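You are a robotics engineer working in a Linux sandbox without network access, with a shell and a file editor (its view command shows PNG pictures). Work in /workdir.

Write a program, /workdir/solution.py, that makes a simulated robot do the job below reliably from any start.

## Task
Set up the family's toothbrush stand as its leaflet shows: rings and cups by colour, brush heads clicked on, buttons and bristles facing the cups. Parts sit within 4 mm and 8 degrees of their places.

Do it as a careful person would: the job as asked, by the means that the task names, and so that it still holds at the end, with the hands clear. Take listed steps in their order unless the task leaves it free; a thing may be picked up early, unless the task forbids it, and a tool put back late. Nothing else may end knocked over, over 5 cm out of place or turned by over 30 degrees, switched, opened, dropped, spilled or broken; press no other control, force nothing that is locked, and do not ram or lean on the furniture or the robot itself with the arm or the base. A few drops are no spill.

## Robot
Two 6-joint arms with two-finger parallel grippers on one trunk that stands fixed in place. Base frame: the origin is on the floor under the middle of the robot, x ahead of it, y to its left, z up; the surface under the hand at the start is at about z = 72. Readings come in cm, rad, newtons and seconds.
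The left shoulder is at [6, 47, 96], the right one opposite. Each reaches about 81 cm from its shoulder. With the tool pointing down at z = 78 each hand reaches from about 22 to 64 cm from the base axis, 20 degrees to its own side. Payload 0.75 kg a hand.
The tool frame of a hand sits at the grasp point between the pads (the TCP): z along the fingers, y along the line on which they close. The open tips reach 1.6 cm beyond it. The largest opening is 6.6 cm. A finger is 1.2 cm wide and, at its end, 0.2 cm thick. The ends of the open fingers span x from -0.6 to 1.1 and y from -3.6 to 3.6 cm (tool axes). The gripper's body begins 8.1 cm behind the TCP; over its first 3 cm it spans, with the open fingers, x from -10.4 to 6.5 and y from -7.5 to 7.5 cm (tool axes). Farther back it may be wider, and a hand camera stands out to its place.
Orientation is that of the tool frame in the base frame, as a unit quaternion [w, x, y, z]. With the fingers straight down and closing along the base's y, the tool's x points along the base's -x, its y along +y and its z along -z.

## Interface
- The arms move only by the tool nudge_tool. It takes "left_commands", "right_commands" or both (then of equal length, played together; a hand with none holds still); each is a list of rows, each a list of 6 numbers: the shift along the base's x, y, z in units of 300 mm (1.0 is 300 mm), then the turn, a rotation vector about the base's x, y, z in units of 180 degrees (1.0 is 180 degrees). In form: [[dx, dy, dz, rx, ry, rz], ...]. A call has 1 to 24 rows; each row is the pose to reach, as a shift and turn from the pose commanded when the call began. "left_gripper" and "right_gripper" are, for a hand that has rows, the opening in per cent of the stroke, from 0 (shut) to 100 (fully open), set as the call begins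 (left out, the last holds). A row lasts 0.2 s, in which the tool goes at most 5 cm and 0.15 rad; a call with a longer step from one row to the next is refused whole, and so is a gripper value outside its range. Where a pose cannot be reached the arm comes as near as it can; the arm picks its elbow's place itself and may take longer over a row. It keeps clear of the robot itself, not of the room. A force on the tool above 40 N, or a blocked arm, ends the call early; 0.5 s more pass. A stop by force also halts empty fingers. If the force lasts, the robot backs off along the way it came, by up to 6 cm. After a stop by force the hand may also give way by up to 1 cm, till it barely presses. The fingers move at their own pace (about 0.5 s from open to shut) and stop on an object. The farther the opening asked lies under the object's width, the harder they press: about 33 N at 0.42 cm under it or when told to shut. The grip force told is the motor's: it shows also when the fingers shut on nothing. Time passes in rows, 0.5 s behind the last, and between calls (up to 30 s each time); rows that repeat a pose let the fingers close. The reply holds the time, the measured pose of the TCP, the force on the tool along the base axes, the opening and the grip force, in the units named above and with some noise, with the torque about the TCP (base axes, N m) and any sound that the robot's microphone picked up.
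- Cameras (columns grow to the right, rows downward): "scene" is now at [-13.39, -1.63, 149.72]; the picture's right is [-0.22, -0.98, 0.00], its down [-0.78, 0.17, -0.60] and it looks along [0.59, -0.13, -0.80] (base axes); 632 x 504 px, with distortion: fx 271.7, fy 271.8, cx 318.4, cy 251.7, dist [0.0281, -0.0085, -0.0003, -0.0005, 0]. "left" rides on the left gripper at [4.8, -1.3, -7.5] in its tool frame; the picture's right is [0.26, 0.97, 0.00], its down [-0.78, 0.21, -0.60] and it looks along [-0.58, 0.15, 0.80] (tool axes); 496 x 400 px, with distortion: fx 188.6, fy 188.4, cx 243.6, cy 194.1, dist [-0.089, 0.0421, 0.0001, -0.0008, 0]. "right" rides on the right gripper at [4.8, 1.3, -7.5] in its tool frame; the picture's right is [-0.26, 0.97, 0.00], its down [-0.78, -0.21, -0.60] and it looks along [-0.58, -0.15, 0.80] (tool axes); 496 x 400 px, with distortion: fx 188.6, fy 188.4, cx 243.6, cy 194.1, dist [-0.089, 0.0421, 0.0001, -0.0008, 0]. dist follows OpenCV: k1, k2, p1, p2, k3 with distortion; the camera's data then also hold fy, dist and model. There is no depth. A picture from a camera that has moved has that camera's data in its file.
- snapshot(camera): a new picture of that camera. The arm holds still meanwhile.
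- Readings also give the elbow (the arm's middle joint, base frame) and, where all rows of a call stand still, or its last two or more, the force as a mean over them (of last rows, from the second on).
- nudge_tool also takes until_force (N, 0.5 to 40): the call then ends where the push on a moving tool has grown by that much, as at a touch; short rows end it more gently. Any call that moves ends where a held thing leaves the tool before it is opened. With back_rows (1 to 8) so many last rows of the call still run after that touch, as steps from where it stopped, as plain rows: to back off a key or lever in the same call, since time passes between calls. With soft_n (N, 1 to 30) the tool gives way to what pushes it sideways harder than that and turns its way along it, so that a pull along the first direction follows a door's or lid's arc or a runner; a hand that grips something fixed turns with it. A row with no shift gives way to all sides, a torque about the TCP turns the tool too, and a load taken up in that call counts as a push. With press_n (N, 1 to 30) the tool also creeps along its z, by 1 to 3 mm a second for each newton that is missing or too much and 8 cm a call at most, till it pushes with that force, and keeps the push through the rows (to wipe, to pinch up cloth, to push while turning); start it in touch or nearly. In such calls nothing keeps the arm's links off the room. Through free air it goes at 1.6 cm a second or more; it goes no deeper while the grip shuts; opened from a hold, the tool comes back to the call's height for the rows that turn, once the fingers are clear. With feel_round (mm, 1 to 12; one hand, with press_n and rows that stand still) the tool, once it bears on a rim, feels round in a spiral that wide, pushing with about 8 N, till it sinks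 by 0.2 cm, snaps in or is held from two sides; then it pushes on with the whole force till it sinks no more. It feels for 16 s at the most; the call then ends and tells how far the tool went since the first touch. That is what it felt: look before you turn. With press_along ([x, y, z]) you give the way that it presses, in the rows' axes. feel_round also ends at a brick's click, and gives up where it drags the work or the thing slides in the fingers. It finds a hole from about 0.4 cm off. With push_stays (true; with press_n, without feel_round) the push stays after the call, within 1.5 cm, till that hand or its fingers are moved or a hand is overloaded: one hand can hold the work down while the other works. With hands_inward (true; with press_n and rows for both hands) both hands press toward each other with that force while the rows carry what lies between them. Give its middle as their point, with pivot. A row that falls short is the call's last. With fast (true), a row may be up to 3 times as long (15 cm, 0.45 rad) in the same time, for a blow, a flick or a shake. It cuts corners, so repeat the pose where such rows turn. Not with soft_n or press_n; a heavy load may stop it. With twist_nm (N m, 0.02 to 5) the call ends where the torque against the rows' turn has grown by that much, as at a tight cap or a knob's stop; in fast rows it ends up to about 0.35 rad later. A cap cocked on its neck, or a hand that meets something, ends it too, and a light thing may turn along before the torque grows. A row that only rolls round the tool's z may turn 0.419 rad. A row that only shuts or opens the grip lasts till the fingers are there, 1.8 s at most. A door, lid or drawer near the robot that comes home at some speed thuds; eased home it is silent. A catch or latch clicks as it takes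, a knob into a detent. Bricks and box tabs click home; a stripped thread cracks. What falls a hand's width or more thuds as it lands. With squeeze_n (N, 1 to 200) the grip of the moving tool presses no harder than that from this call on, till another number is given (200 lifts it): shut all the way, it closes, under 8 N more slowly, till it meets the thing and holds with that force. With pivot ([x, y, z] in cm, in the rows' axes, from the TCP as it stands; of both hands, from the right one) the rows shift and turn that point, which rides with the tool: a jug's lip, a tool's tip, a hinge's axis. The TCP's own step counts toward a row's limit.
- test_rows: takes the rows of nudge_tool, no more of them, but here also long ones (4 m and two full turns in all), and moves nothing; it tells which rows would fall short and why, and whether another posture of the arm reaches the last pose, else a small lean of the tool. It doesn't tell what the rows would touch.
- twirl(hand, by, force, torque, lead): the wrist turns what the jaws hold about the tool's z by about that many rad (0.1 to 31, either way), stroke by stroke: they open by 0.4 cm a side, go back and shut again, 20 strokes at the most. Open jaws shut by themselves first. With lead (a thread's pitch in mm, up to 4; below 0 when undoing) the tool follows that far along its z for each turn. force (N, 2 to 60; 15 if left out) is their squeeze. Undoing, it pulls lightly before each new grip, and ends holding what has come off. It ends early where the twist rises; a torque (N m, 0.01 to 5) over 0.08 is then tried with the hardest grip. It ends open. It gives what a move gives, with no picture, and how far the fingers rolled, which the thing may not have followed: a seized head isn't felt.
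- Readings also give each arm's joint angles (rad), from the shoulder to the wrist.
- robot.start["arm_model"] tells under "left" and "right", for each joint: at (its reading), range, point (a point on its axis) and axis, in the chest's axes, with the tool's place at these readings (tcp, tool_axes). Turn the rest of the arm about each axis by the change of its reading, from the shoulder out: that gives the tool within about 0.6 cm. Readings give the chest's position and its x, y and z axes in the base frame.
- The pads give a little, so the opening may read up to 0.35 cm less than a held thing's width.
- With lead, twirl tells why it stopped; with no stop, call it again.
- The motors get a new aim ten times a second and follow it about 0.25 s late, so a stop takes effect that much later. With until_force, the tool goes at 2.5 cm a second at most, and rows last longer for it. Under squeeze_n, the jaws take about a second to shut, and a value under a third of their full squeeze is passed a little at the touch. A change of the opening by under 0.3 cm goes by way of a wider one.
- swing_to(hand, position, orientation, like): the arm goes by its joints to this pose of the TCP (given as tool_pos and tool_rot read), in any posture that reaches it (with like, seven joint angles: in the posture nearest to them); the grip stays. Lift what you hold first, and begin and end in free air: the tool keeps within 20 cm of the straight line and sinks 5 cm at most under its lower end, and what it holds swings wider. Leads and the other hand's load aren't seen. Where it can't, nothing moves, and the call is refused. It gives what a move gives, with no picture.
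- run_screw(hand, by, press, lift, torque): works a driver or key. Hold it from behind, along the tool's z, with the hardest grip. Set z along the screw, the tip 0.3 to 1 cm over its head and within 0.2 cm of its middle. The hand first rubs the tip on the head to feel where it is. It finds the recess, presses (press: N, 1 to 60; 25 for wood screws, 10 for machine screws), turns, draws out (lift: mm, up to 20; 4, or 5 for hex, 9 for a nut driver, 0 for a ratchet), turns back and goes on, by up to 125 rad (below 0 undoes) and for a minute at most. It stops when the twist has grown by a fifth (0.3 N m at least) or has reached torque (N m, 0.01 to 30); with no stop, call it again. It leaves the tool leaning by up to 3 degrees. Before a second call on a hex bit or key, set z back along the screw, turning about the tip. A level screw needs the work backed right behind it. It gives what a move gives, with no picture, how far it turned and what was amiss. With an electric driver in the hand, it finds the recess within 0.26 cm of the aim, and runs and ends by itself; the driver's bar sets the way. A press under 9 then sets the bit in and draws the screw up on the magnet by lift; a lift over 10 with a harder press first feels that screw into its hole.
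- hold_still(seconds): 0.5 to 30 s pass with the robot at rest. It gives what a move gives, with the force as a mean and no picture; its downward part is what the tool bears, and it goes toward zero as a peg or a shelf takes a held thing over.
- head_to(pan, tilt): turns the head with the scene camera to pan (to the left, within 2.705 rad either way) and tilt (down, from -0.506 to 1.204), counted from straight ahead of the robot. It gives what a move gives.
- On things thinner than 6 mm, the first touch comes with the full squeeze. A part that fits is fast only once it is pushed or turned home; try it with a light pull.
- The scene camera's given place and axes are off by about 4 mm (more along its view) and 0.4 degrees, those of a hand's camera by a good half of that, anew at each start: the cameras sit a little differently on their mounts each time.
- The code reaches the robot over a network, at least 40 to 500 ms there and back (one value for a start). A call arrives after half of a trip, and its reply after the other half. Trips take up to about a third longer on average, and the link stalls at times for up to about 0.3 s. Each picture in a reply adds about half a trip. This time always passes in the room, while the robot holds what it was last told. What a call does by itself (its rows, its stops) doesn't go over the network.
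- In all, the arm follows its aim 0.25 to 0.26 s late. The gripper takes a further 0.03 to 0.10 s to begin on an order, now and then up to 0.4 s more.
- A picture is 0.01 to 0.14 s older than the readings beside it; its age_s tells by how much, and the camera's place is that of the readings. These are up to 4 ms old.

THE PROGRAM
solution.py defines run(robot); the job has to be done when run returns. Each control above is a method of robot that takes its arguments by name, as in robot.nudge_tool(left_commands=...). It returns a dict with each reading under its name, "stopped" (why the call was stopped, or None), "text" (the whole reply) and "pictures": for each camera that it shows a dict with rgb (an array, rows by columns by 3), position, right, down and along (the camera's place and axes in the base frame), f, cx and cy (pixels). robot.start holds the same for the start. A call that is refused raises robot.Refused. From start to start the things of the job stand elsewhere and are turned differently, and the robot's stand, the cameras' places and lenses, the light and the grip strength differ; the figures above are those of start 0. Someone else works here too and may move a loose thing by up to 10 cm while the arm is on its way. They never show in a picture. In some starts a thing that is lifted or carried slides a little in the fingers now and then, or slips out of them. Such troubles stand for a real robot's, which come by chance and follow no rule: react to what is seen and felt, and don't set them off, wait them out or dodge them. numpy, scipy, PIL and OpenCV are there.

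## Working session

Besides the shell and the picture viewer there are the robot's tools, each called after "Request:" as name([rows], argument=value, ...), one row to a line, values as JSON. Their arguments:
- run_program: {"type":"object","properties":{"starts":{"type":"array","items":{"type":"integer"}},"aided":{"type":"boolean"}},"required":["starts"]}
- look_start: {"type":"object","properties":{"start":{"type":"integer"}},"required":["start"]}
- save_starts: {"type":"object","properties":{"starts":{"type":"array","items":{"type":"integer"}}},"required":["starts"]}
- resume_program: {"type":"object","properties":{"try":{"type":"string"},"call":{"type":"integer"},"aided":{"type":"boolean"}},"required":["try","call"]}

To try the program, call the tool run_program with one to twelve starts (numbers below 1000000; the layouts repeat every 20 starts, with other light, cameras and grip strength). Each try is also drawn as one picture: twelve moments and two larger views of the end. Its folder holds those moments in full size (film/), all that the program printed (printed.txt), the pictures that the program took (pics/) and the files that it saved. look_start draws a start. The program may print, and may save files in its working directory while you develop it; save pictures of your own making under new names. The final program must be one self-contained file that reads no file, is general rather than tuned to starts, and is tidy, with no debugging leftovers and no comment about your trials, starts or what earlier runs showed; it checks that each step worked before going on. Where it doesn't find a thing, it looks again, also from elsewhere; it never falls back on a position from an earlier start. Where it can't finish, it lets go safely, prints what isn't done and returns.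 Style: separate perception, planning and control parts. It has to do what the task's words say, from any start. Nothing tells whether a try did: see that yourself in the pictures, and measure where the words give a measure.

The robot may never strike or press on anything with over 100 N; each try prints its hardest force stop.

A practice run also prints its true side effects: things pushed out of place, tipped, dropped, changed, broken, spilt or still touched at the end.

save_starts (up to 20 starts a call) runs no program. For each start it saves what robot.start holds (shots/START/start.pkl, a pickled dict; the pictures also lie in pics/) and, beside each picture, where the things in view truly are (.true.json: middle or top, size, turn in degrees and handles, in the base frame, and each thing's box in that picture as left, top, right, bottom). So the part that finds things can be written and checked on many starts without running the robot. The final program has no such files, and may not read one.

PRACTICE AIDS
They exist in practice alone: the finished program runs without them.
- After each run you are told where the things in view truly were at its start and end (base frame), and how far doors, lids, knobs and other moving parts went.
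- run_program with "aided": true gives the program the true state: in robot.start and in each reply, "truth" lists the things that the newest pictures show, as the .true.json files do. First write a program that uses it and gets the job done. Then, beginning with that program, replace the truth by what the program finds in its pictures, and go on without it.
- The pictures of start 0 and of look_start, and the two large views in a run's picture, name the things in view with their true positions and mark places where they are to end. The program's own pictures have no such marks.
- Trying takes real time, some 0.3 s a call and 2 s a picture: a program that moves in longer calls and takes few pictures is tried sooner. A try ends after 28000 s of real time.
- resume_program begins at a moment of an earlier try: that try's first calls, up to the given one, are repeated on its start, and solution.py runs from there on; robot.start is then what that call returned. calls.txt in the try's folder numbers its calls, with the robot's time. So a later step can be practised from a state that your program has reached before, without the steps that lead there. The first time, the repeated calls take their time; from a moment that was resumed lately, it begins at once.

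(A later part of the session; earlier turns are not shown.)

View /tmp/o.png

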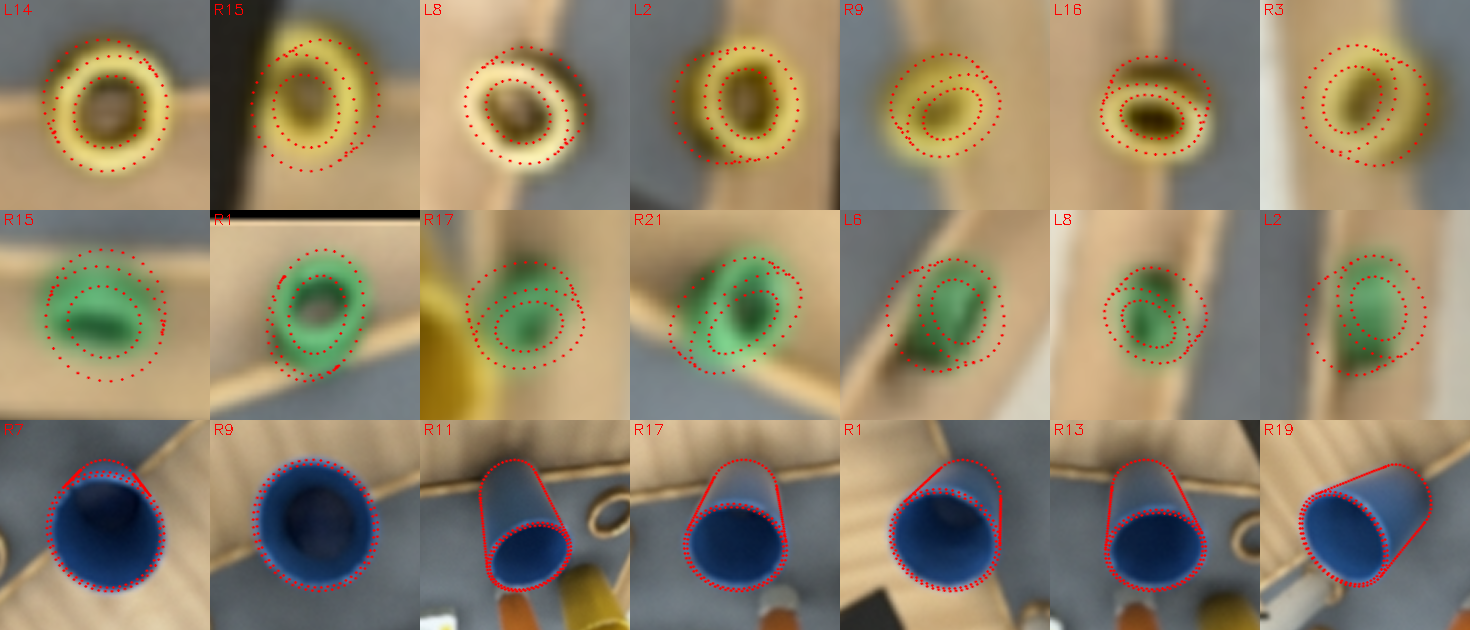

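```bash
cd /workdir && wc -l src/*.py && cat src/a_head.py src/b_geometry.py src/bb_shapes.py
```

```text
    15 src/a_head.py
   167 src/b_geometry.py
   332 src/bb_shapes.py
   227 src/c_camera.py
   179 src/d_fit.py
   271 src/e_find.py
   425 src/f_plan.py
   209 src/g_control.py
   449 src/h_task.py
  2274 total
"""Sets up the family toothbrush stand: handles, name rings, brush heads, toothpaste, cups.

Lengths are in cm and angles in rad.  A pose is a 4 x 4 matrix in the base frame.
"""
import copy
import itertools
from collections import Counter, namedtuple
from functools import cache, cached_property

import cv2
import numpy as np
from scipy.spatial import ConvexHull
from scipy.spatial.distance import cdist
from scipy.spatial.transform import Rotation


# ======================================================================================
# Geometry and kinematics
# ======================================================================================

UP = np.array([0.0, 0.0, 1.0])
SIDES = ("left", "right")
STROKE = 6.6
rad = np.radians


class Trouble(Exception):
    """A step did not go as planned."""


class Doubt(Trouble):
    """Things may not be where they are thought to be."""


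def unit(v):
    return v / np.maximum(np.linalg.norm(v, axis=-1, keepdims=True), 1e-12)


def wrap(angle):
    return (angle + np.pi) % (2 * np.pi) - np.pi


def rotation(vector):
    return cv2.Rodrigues(np.asarray(vector, float))[0]


def rotation_vector(matrix):
    return Rotation.from_matrix(matrix).as_rotvec()


def make_pose(position=(0, 0, 0), turn=None):
    pose = np.eye(4)
    pose[:3, 3] = position
    if turn is not None:
        pose[:3, :3] = turn
    return pose


def upright(position, yaw=0.0):
    return make_pose(position, rotation(UP * yaw))


def inverse(pose):
    return make_pose(-pose[:3, :3].T @ pose[:3, 3], pose[:3, :3].T)


def apply(pose, points):
    return np.asarray(points) @ pose[:3, :3].T + pose[:3, 3]


def shifted(pose, shift):
    pose = pose.copy()
    pose[..., :3, 3] += shift
    return pose


def twist(six):
    return make_pose(six[:3], rotation(six[3:]))


def difference(goal, pose):
    """Shift and turn, in the base's axes, that take pose to goal."""
    return np.r_[goal[:3, 3] - pose[:3, 3], rotation_vector(goal[:3, :3] @ pose[:3, :3].T)]


def between(a, b, share):
    step = difference(b, a) * share
    return make_pose(a[:3, 3] + step[:3], rotation(step[3:]) @ a[:3, :3])


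def yaw_of(pose):
    return np.arctan2(pose[1, 0] - pose[0, 1], pose[0, 0] + pose[1, 1])


def lean_of(pose):
    return np.arccos(np.clip(pose[2, 2], -1, 1))


def hand_turn(heading, tilt, roll=0.0):
    """Tool axes with the fingers tilted from straight down toward a compass heading."""
    return rotation(UP * heading) @ rotation([0, -tilt, 0]) @ np.diag([-1.0, 1.0, -1.0]) @ rotation(UP * roll)


class Chain:
    """Kinematics of one arm: three joints to a spherical wrist."""

    JOINTS = [0, 1, 3, 4, 5, 6]

    def __init__(self, model, chest):
        self.at = np.array(model["at"])[self.JOINTS]
        self.limits = np.array(model["range"])[self.JOINTS]
        self.points = apply(chest, np.array(model["point"])[self.JOINTS])
        self.axes = unit(np.array(model["axis"])[self.JOINTS]) @ chest[:3, :3].T
        axes = Rotation.from_matrix(np.array(model["tool_axes"]).T).as_matrix()
        self.tool = chest @ make_pose(model["tcp"], axes)
        self.tool, self.points, self.axes = self.frames(np.zeros(6))
        self.at = np.zeros(6)

    @property
    def shoulder(self):
        return self.points[1]

    def moved(self, shift):
        chain = copy.copy(self)
        chain.tool, chain.points = shifted(self.tool, shift), self.points + shift
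        return chain

    def frames(self, q):
        """The tool's pose, and a point on and the direction of each joint's axis."""
        turn, shift = np.eye(3), np.zeros(3)
        points, axes = np.empty((6, 3)), np.empty((6, 3))
        for i in range(6):
            points[i], axes[i] = turn @ self.points[i] + shift, turn @ self.axes[i]
            step = rotation(axes[i] * (q[i] - self.at[i]))
            turn, shift = step @ turn, step @ (shift - points[i]) + points[i]
        return make_pose(shift, turn) @ self.tool, points, axes

    def forward(self, q):
        return self.frames(q)[0]

    def jacobian(self, q, point):
        _, points, axes = self.frames(q)
        return np.vstack([np.cross(axes, point - points).T, axes.T])

    def solve(self, poses):
        """Joint angles for tool poses, with the elbow up and the wrist bent down; NaN out of reach."""
        upper, fore = self.points[2] - self.shoulder, self.points[4] - self.points[2]
        a, b, lead = np.linalg.norm(upper), np.linalg.norm(fore), np.arctan2(upper[0], upper[2])
        wrist = poses[..., :3, :] @ (inverse(self.tool) @ np.r_[self.points[4], 1]) - self.shoulder
        span = np.linalg.norm(wrist, axis=-1)
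        span = np.where((span > 12) & (span < a + b - 0.01), span, np.nan)
        heading = np.arctan2(wrist[..., 1], wrist[..., 0])
        bend = np.arccos((span ** 2 - a * a - b * b) / (2 * a * b))
        pitch = np.arccos(wrist[..., 2] / span) - np.arctan2(b * np.sin(bend), a + b * np.cos(bend))
        cos, sin = np.cos(heading)[..., None], np.sin(heading)[..., None]
        x, y = cos * poses[..., 0, :] + sin * poses[..., 1, :], cos * poses[..., 1, :] - sin * poses[..., 0, :]
        cos, sin = np.cos(pitch + bend)[..., None], np.sin(pitch + bend)[..., None]
        x, z = cos * x - sin * poses[..., 2, :], sin * x + cos * poses[..., 2, :]
        q = [heading, pitch - lead, bend + lead, np.arctan2(y[..., 2], x[..., 2]),
             np.arccos(np.clip(z[..., 2], -1, 1)), np.arctan2(z[..., 1], -z[..., 0])]
        return np.stack(q, -1) * np.sign(self.axes.sum(axis=1))

    def strain(self, q):
        """How near joint angles come to a stretched arm, a straight wrist or a limit; infinite if too near."""
        upper = self.points[2] - self.shoulder
        room = np.stack([q[..., 2] - np.arctan2(upper[0], upper[2]) - 0.25, q[..., 4] - 0.2, 2.0 - np.abs(q[..., 3]),
                         (q - self.limits[:, 0]).min(axis=-1) - 0.1, (self.limits[:, 1] - q).min(axis=-1) - 0.1], -1)
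        cost = (np.maximum(1 - room / 0.45, 0) ** 2).sum(axis=-1) * 3 + 0.15 * q[..., 3] ** 2
        return np.where((room > 0).all(axis=-1), cost, np.inf)

    def refine(self, pose, q):
        """The exact joint angles for a pose that lies close to the one of q."""
        for _ in range(8):
            now = self.forward(q)
            error = difference(pose, now)
            if np.abs(error).max() < 1e-5:
                break
            jacobian = self.jacobian(q, now[:3, 3])
            jacobian[3:] *= 20
            error[3:] *= 20
            q = q + np.linalg.solve(jacobian.T @ jacobian + 1e-2 * np.eye(6), jacobian.T @ error)
        return q


# ======================================================================================
# The shapes of the parts and of the gripper
# ======================================================================================

def circle(centre, radius, count=36):
    """Points of a level circle, and their tangents."""
    angle = (np.arange(count) + 0.5) * 2 * np.pi / count
    spoke = np.c_[np.cos(angle), np.sin(angle), np.zeros(count)]
    return centre + radius * spoke, np.cross(UP, spoke)


def line(a, b, count):
    a, b = np.array(a, float), np.array(b, float)
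    share = (np.arange(count)[:, None] + 0.5) / count
    return a + (b - a) * share, np.tile(unit(b - a), (count, 1))


def join(curves):
    return tuple(np.vstack(part) for part in zip(*curves))


class Shape:
    """A stack of oval sections along z, with its foot at the origin and its front toward +x.

    A section is (z, radius) or (z, half depth, half width, forward offset).  rims are the
    circles (z, radius) and seams the straight lines that show as edges besides the outline.
    plain is the range of z in which the shape is smooth and of one colour.
    """

    def __init__(self, kind, sections, rims=(), seams=(), bore=None, step=0.25, plain=(0, 99), mark=None):
        self.kind, self.bore, self.plain, self.mark = kind, bore, plain, mark
        self.sections = np.array([s if len(s) == 4 else (s[0], s[1], s[1], 0) for s in sections], float)
        self.height = self.sections[-1, 0]
        self.radius = (self.sections[:, 1:3].max(axis=1) + np.abs(self.sections[:, 3])).max()
        self.middle = UP * self.height / 2
        self.extent = np.hypot(self.radius, self.height / 2)
        rows, slopes = [], []
        for low, high in zip(self.sections, self.sections[1:]):
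            if high[0] - low[0] > 0.3 and low[0] < plain[1]:
                count = max(3, int((high[0] - low[0]) / step))
                rows += [low + (high - low) * (i + 0.7) / (count + 0.4) for i in range(count)]
                slopes += [(high - low) / (high[0] - low[0])] * count
        self.rows, self.slopes = np.array(rows), np.array(slopes)
        self.creases = join([circle(UP * z, r, int(16 + 14 * r)) for z, r in rims] + [line(*s) for s in seams])
        self.cloud = self.skin(np.linspace(0, self.height, int(self.height / 0.6) + 2), int(4 + 7 * self.radius))

    def section_at(self, z):
        return [np.interp(z, self.sections[:, 0], self.sections[:, i]) for i in (1, 2, 3)]

    def skin(self, heights, count):
        angle = np.arange(count) * 2 * np.pi / count
        depth, width, offset = (v[:, None] for v in self.section_at(np.asarray(heights)))
        x, y = offset + depth * np.cos(angle), width * np.sin(angle)
        return np.stack([x, y, np.asarray(heights)[:, None] + 0 * x], -1).reshape(-1, 3)

    def distance(self, points):
        """About how far points lie outside the shape, taken as filled."""
        z = points[..., 2]
        best = np.inf
        for level in (z, z - 0.8):
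            level = np.clip(level, 0, self.height)
            depth, width, offset = self.section_at(level)
            x, y = points[..., 0] - offset, points[..., 1]
            side = np.hypot(x, y) * (1 - 1 / np.maximum(np.hypot(x / depth, y / width), 1e-6))
            side = np.where(side > 0, np.minimum(side, np.hypot(x, np.maximum(np.abs(y) - width, 0))), side)
            gap = np.abs(z - level)
            best = np.minimum(best, np.where(gap > 0, np.hypot(np.maximum(side, 0), gap), side))
        return best

    def contains(self, points, hollow, skin=0.04):
        z = points[..., 2]
        depth, width, offset = self.section_at(z)
        x, y = points[..., 0] - offset, points[..., 1]
        solid = (z > skin) & (z < self.height - skin) & (np.hypot(x / (depth - skin), y / (width - skin)) < 1)
        if hollow and self.bore:
            solid &= np.hypot(x, y) > np.interp(z, *zip(*self.bore)) + skin * (z > self.bore[0][0])
        return solid

    def hides(self, points, eye):
        """Which of the points the shape hides from the eye; both in the shape's frame."""
        way = unit(eye - points)
        reach = 2 * self.extent * np.linspace(0.1, 1, 40) ** 2
        own = np.linalg.norm(points - self.middle, axis=1).max() < self.extent + 0.1
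        if not own:
            level = np.maximum((way[:, :2] ** 2).sum(axis=1), 1e-6)
            nearest = np.clip(-(points[:, :2] * way[:, :2]).sum(axis=1) / level, 0, None)
            reach = nearest[:, None] + np.linspace(-1, 1, 15) * self.radius / np.sqrt(level)[:, None]
            reach = np.clip(reach, 0.15, np.linalg.norm(eye - points, axis=1)[:, None])
        return self.contains(points[:, None] + way[:, None] * np.atleast_2d(reach)[..., None], own).any(axis=1)

    def outline(self, eye):
        """Where the sight lines from the eye graze the shape: points and tangents."""
        z, depth, width, offset = self.rows.T
        _, d_depth, d_width, d_offset = self.slopes.T
        angle = np.linspace(0, 2 * np.pi, 49)[:, None]
        cos, sin, rise = np.cos(angle), np.sin(angle), eye[2] - z
        facing = (width * cos * (eye[0] - offset - depth * cos - (d_offset + d_depth * cos) * rise)
                  + depth * sin * (eye[1] - width * sin - d_width * sin * rise))
        k, i = np.nonzero(facing[:-1] * facing[1:] < 0)
        at = (k + facing[k, i] / (facing[k, i] - facing[k + 1, i])) * 2 * np.pi / 48
        cos, sin = np.cos(at), np.sin(at)
        points = np.c_[offset[i] + depth[i] * cos, width[i] * sin, z[i]]
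        return points, unit(np.c_[d_offset[i] + d_depth[i] * cos, d_width[i] * sin, np.ones(len(i))])

    def edges(self, eye):
        points, tangents = join([self.outline(eye), self.creases])
        seen = ~self.hides(points, eye)
        return points[seen], tangents[seen]


class Mark:
    """Patches of another colour that tell a part's front.

    Patches and what may hide them are boxes (back, front, half width, height, half height).  tone rates
    pixels from 0 to 1 as being of the mark, within a window (half width, half height, distance from the axis).
    """

    def __init__(self, patches, others, window, tone):
        back, front, width, z, half = np.array(patches + others).T
        self.walls = np.array([np.c_[back, -width, z - half], np.c_[front, width, z + half]])
        self.patches, self.window, self.tone = len(patches), window, tone
        self.middle = UP * z[:self.patches].mean()

    def seen(self, eye, points):
        """Whether the sight lines through the points first meet a patch; all in the part's frame."""
        near, far = (self.walls - eye)[:, :, None, None] / (points - eye + 1e-9)
        enter, leave = np.minimum(near, far).max(axis=-1), np.maximum(near, far).min(axis=-1)
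        enter[enter > leave] = np.inf
        return enter[:self.patches].min(axis=0) < enter[self.patches:].min(axis=0)


class Stand:
    """The stand, with its origin at the mouth of the middle socket and the cups' wells toward -x."""

    PLACES = (12.35, 5.15, -5.15, -12.35)
    SOCKET_FLOOR, DECK, WELL_FLOOR, TRAY, TABLE = -1.7, -1.0, -1.6, -2.3, -3.2
    FRONT, LABELS, WELLS, STEP, BACK, HALF_WIDTH = -11.3, -10.0, -6.4, -2.9, 2.8, 16.0
    middle = np.array([-3.0, 0, 0])

    def __init__(self):
        curves = [circle((0, 0, 0), 1.77)]
        for y in self.PLACES:
            curves += [circle((0, y, 0), 1.57), circle((0, y, 0), 1.96), circle((self.WELLS, y, self.DECK), 2.5)]
            corners = [(self.LABELS + 0.6 * a, y + 2.2 * b, self.DECK) for a, b in ((1, 1), (1, -1), (-1, -1), (-1, 1))]
            curves += [line(a, b, 8) for a, b in zip(corners, corners[1:] + corners)]
        self.creases = join(curves)

    def top(self, points, margin=0.0):
        x, inside = points[..., 0], np.abs(points[..., 1]) < self.HALF_WIDTH + margin
        inside &= (x > self.FRONT - margin) & (x < self.BACK + margin)
        return np.where(inside, np.where(x > self.STEP - margin, 0, self.DECK), -np.inf)

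    def edges(self, eye):
        return self.creases


COLOURS = ("blue", "pink", "green", "yellow")
STAND = Stand()
SHOULDER, NECK_TOP, CLICK, CAP = 11.75, 12.65, 0.5, 2.5
BUTTON = Mark([(1.15, 1.28, 0.5, 8.3, 0.28), (1.15, 1.28, 0.3, 8.3, 0.5)], [(-0.9, 0.9, 0.9, 8.3, 3), (-1.2, 1.2, 0.45, 8.3, 3)],
              (0.95, 1.0, 0.8), lambda rgb: 2.2 - 2.8 * rgb.sum(axis=-1) / np.percentile(rgb.sum(axis=-1) + 1, 75))
BRISTLES = Mark([(0.33, 1.2, 0.45, z, 0.17) for z in (6.2, 6.9)],
                [(-0.3, 0.33, 0.6, 6.5, 1.1), (0.33, 1.2, 0.45, 6.55, 0.17)] + [(0.33, 1.2, 0.27, z, 0.17) for z in (5.85, 7.25)],
                (1.7, 1.5, 0), lambda rgb: 4.2 * np.log((rgb[..., 2] + 25) / (rgb[..., 0] + 25)) - 0.46)
HANDLE = Shape("handle", [(0, 1.27), (8, 1.27), (10.4, 1.22), (SHOULDER - 0.1, 1.15), (SHOULDER, 1.1), (SHOULDER + 0.01, 0.66),
                          (NECK_TOP - 0.12, 0.66), (NECK_TOP, 0.52), (NECK_TOP + 0.01, 0.18), (14.4, 0.18)],
               rims=[(0.03, 1.26), (SHOULDER - 0.05, 1.14), (SHOULDER + 0.02, 0.66), (NECK_TOP - 0.06, 0.6)], mark=BUTTON)
RING = Shape("ring", [(0, 1.16), (0.9, 1.16)], rims=[(0.02, 1.15), (0.88, 1.15), (0.8, 0.72)],
             bore=[(0, 0.72), (0.8, 0.72), (0.9, 0.82)], step=0.2)
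HEAD = Shape("head", [(0, 0.69), (1.85, 0.69), (3, 0.54), (4.1, 0.33), (5.3, 0.29), (5.5, 0.8, 0.6, 0.5), (7.3, 0.8, 0.6, 0.5),
                      (7.6, 0.25)], rims=[(0.02, 0.68)], step=0.2, plain=(0, 5.3), mark=BRISTLES)
TUBE = Shape("tube", [(0, 1.5), (CAP, 1.5), (4, 1.42, 1.56, 0), (8, 0.92, 1.9, 0), (12.7, 0.1, 2.25, 0)],
             rims=[(0.02, 1.49), (CAP, 1.5)], seams=[((0, -2.1, 12.7), (0, 2.1, 12.7), 16)], step=0.35, plain=(CAP, 12.7))
CUP = Shape("cup", [(0, 2.25), (7.8, 2.9)], rims=[(0.02, 2.24), (7.77, 2.9), (7.8, 2.72)],
            bore=[(0.3, -1), (0.31, 2.1), (7.8, 2.72)], step=0.3)


class Hand:
    """The gripper at a pose, as convex pieces."""

    FINGER = [[(x, y, 1.55) for x in (-0.12, 0.87) for y in (0, 0.15)]
              + [(1.45, 0, -1.2), (-0.65, 0, -1.2), (2.05, 0.35, -4.1), (1.95, 2.35, -3.9), (-1.6, 0.5, -6.1), (-1.6, 2.5, -6.1)],
              [(x, y, z) for x, z in ((2, -4), (2.5, -4.5), (2.7, -5.1), (2.5, -5.7), (2, -6.1), (-1, -6)) for y in (0.45, 2.5)],
              [(x, y, z) for x in (-1.5, 2) for y in (0.6, 2.65) for z in (-6, -8.5)]]
    PAD = [(x, y, z) for x in (-0.6, 0.9) for y in (0, 0.25) for z in (1.55, -1.2)]
    BODY = [((-3.2, 2.7), (-7.5, 7.5), (-8.1, -12)), ((-3.5, 3.5), (-4, 4), (-12, -16)),
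            ((-12.4, -3), (-2.5, 2.5), (-9, -15)), ((2.7, 6.5), (-3, 3), (-7.3, -10.5))]

    def __init__(self, tool, opening):
        self.tool, self.back = tool, inverse(tool)
        self.planes, self.firsts, corners = self.pieces(round(opening, 1))
        self.corners, self.opening = apply(tool, corners), opening

    def balls(self):
        """Balls (x, y, z, radius) that cover the hand."""
        balls = [(0.3, side * (self.opening / 2 + y), z, r) for side in (-1, 1) for y, z, r in ((0.3, 0, 1.6), (1, -3, 2.3), (1.5, -6.5, 3))]
        balls = np.array(balls + [(0, y, -10, 4.3) for y in (-5, 0, 5)] + [(4.6, 0, -9, 3.9), (-6, 0, -12, 4.5), (-10, 0, -12, 4.5), (0, 0, -15, 4.5)])
        return np.c_[apply(self.tool, balls[:, :3]), balls[:, 3]]

    @classmethod
    def fingers(cls, opening, more=()):
        return [(np.array(piece) + [0, opening / 2, 0]) * [1, side, 1] for piece in cls.FINGER + list(more) for side in (-1, 1)]

    @classmethod
    @cache
    def pieces(cls, opening):
        pieces = cls.fingers(opening, [cls.PAD]) + [np.array(list(itertools.product(*box))) for box in cls.BODY]
        planes = [np.unique(ConvexHull(piece).equations.round(4), axis=0) for piece in pieces]
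        return np.vstack(planes), np.cumsum([0] + [len(p) for p in planes[:-1]]), np.vstack(pieces)

    def heights(self, points):
        return apply(self.back, points) @ self.planes[:, :3].T + self.planes[:, 3]

    def distance(self, points):
        return np.maximum.reduceat(self.heights(points), self.firsts, axis=1).min(axis=1)

    def hides(self, points, eye):
        a, b = self.heights(points) - 0.08, self.heights(eye[None]) - 0.08
        cut = a / (a - b + 1e-9)
        enter = np.maximum.reduceat(np.where(a > 0, np.where(b > 0, 2, cut), 0), self.firsts, axis=1)
        leave = np.minimum.reduceat(np.where((b > 0) & (a <= 0), cut, 1), self.firsts, axis=1)
        return (enter < leave).any(axis=1)


class Balls:
    """Something bulky, such as an arm, as balls (x, y, z, radius)."""

    def __init__(self, balls):
        self.centres, self.radii = balls[:, :3], balls[:, 3]

    def hides(self, points, eye):
        way, offsets = points - eye, self.centres - eye
        share = np.clip(way @ offsets.T / (way ** 2).sum(axis=1)[:, None], 0, 1)
        return (np.linalg.norm(share[..., None] * way[:, None] - offsets, axis=-1) < self.radii).any(axis=1)


# ======================================================================================
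# What is known of the table
# ======================================================================================

class Part:
    """A thing of the job.  Its pose is None while it isn't found; place is its index on the stand.

    It is seated once it was seen to sit in its place, and faint if a mere glance can't tell that it is there.
    """

    def __init__(self, shape, colour, pose=None, place=None):
        self.shape, self.colour, self.pose, self.place = shape, colour, pose, place
        self.seated = self.clicked = self.faint = False

    def __str__(self):
        return self.shape.kind if self.colour == "pale" else f"{self.colour} {self.shape.kind}"

    @property
    def middle(self):
        return apply(self.pose, self.shape.middle)

    @property
    def cloud(self):
        return apply(self.pose, self.shape.cloud)

    def distance(self, points):
        return self.shape.distance(apply(inverse(self.pose), points))

    def hides(self, points, eye):
        back = inverse(self.pose)
        return self.shape.hides(apply(back, points), apply(back, eye))


class World:
    """The stand, the tray, the parts, and points on everything else that stands about."""

    def __init__(self):
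        self.stand = self.tray = self.tray_size = None
        self.clutter = self.pins = np.zeros((0, 3))
        self.parts = ([Part(HANDLE, "pale") for _ in COLOURS] + [Part(RING, c, place=i) for i, c in enumerate(COLOURS)]
                      + [Part(HEAD, "pale") for _ in COLOURS] + [Part(TUBE, "orange", place=0)]
                      + [Part(CUP, c, place=i) for i, c in enumerate(COLOURS)])

    def known(self, *but):
        return [part for part in self.parts if part.pose is not None and part not in but]

    def seated(self, shape, place):
        return next((p for p in self.parts if p.shape is shape and p.seated and p.place == place), None)

    def assign(self, part, place):
        for other in self.parts:
            if other.shape is part.shape and other.place == place:
                other.place = None
        part.place = place

    def bearer(self, part):
        """The handle that a ring or a head goes on."""
        return self.seated(HANDLE, part.place) if part.shape in (RING, HEAD) else None

    def has_place(self, shape, place):
        """Whether all that has to be on a place before this shape is there."""
        return place is not None and all(self.seated(below, place) for below in {RING: [HANDLE], HEAD: [HANDLE, RING]}.get(shape, []))

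    def stack(self, part):
        """A part and the seated parts that make one brush with it, from the bottom up."""
        shapes = (HANDLE, RING, HEAD) if part.shape in (HANDLE, RING, HEAD) else (part.shape,)
        return list(filter(None, (part if shape is part.shape else self.seated(shape, part.place) for shape in shapes)))

    def on_stand(self, points, margin=0.0):
        return np.isfinite(STAND.top(apply(inverse(self.stand), points), margin))

    def inside_tray(self, points):
        """How far within the tray's edge the points lie."""
        return (self.tray_size - np.abs(apply(inverse(self.tray), points)[..., :2])).min(axis=-1)

    def ground(self, points, margin=0.0):
        """The height of the table, the tray or the stand under the points."""
        below = np.where(self.inside_tray(points) > -margin, STAND.TRAY, STAND.TABLE)
        return self.stand[2, 3] + np.maximum(below, STAND.top(apply(inverse(self.stand), points), margin))

    def hides(self, points, eye):
        """Points in a socket or a well are out of sight."""
        return points[:, 2] < self.stand[2, 3] + STAND.top(apply(inverse(self.stand), points)) - 0.25

    def goal(self, part, place=None, bearer=None):
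        """Where a part comes to rest, by the pose of what bears it: its handle or else the stand."""
        place = part.place if place is None else place
        if part.shape in (RING, HEAD):
            handle = self.seated(HANDLE, place).pose if bearer is None else bearer
            level = SHOULDER if part.shape is RING else NECK_TOP + CLICK * (not part.clicked)
            return upright(apply(handle, UP * level), yaw_of(self.stand) + np.pi)
        y = STAND.PLACES[place]
        foot = {HANDLE: (0, y, STAND.SOCKET_FLOOR), TUBE: (0, 0, STAND.SOCKET_FLOOR), CUP: (STAND.WELLS, y, STAND.WELL_FLOOR)}
        return (self.stand if bearer is None else bearer) @ upright(foot[part.shape], np.pi)
```

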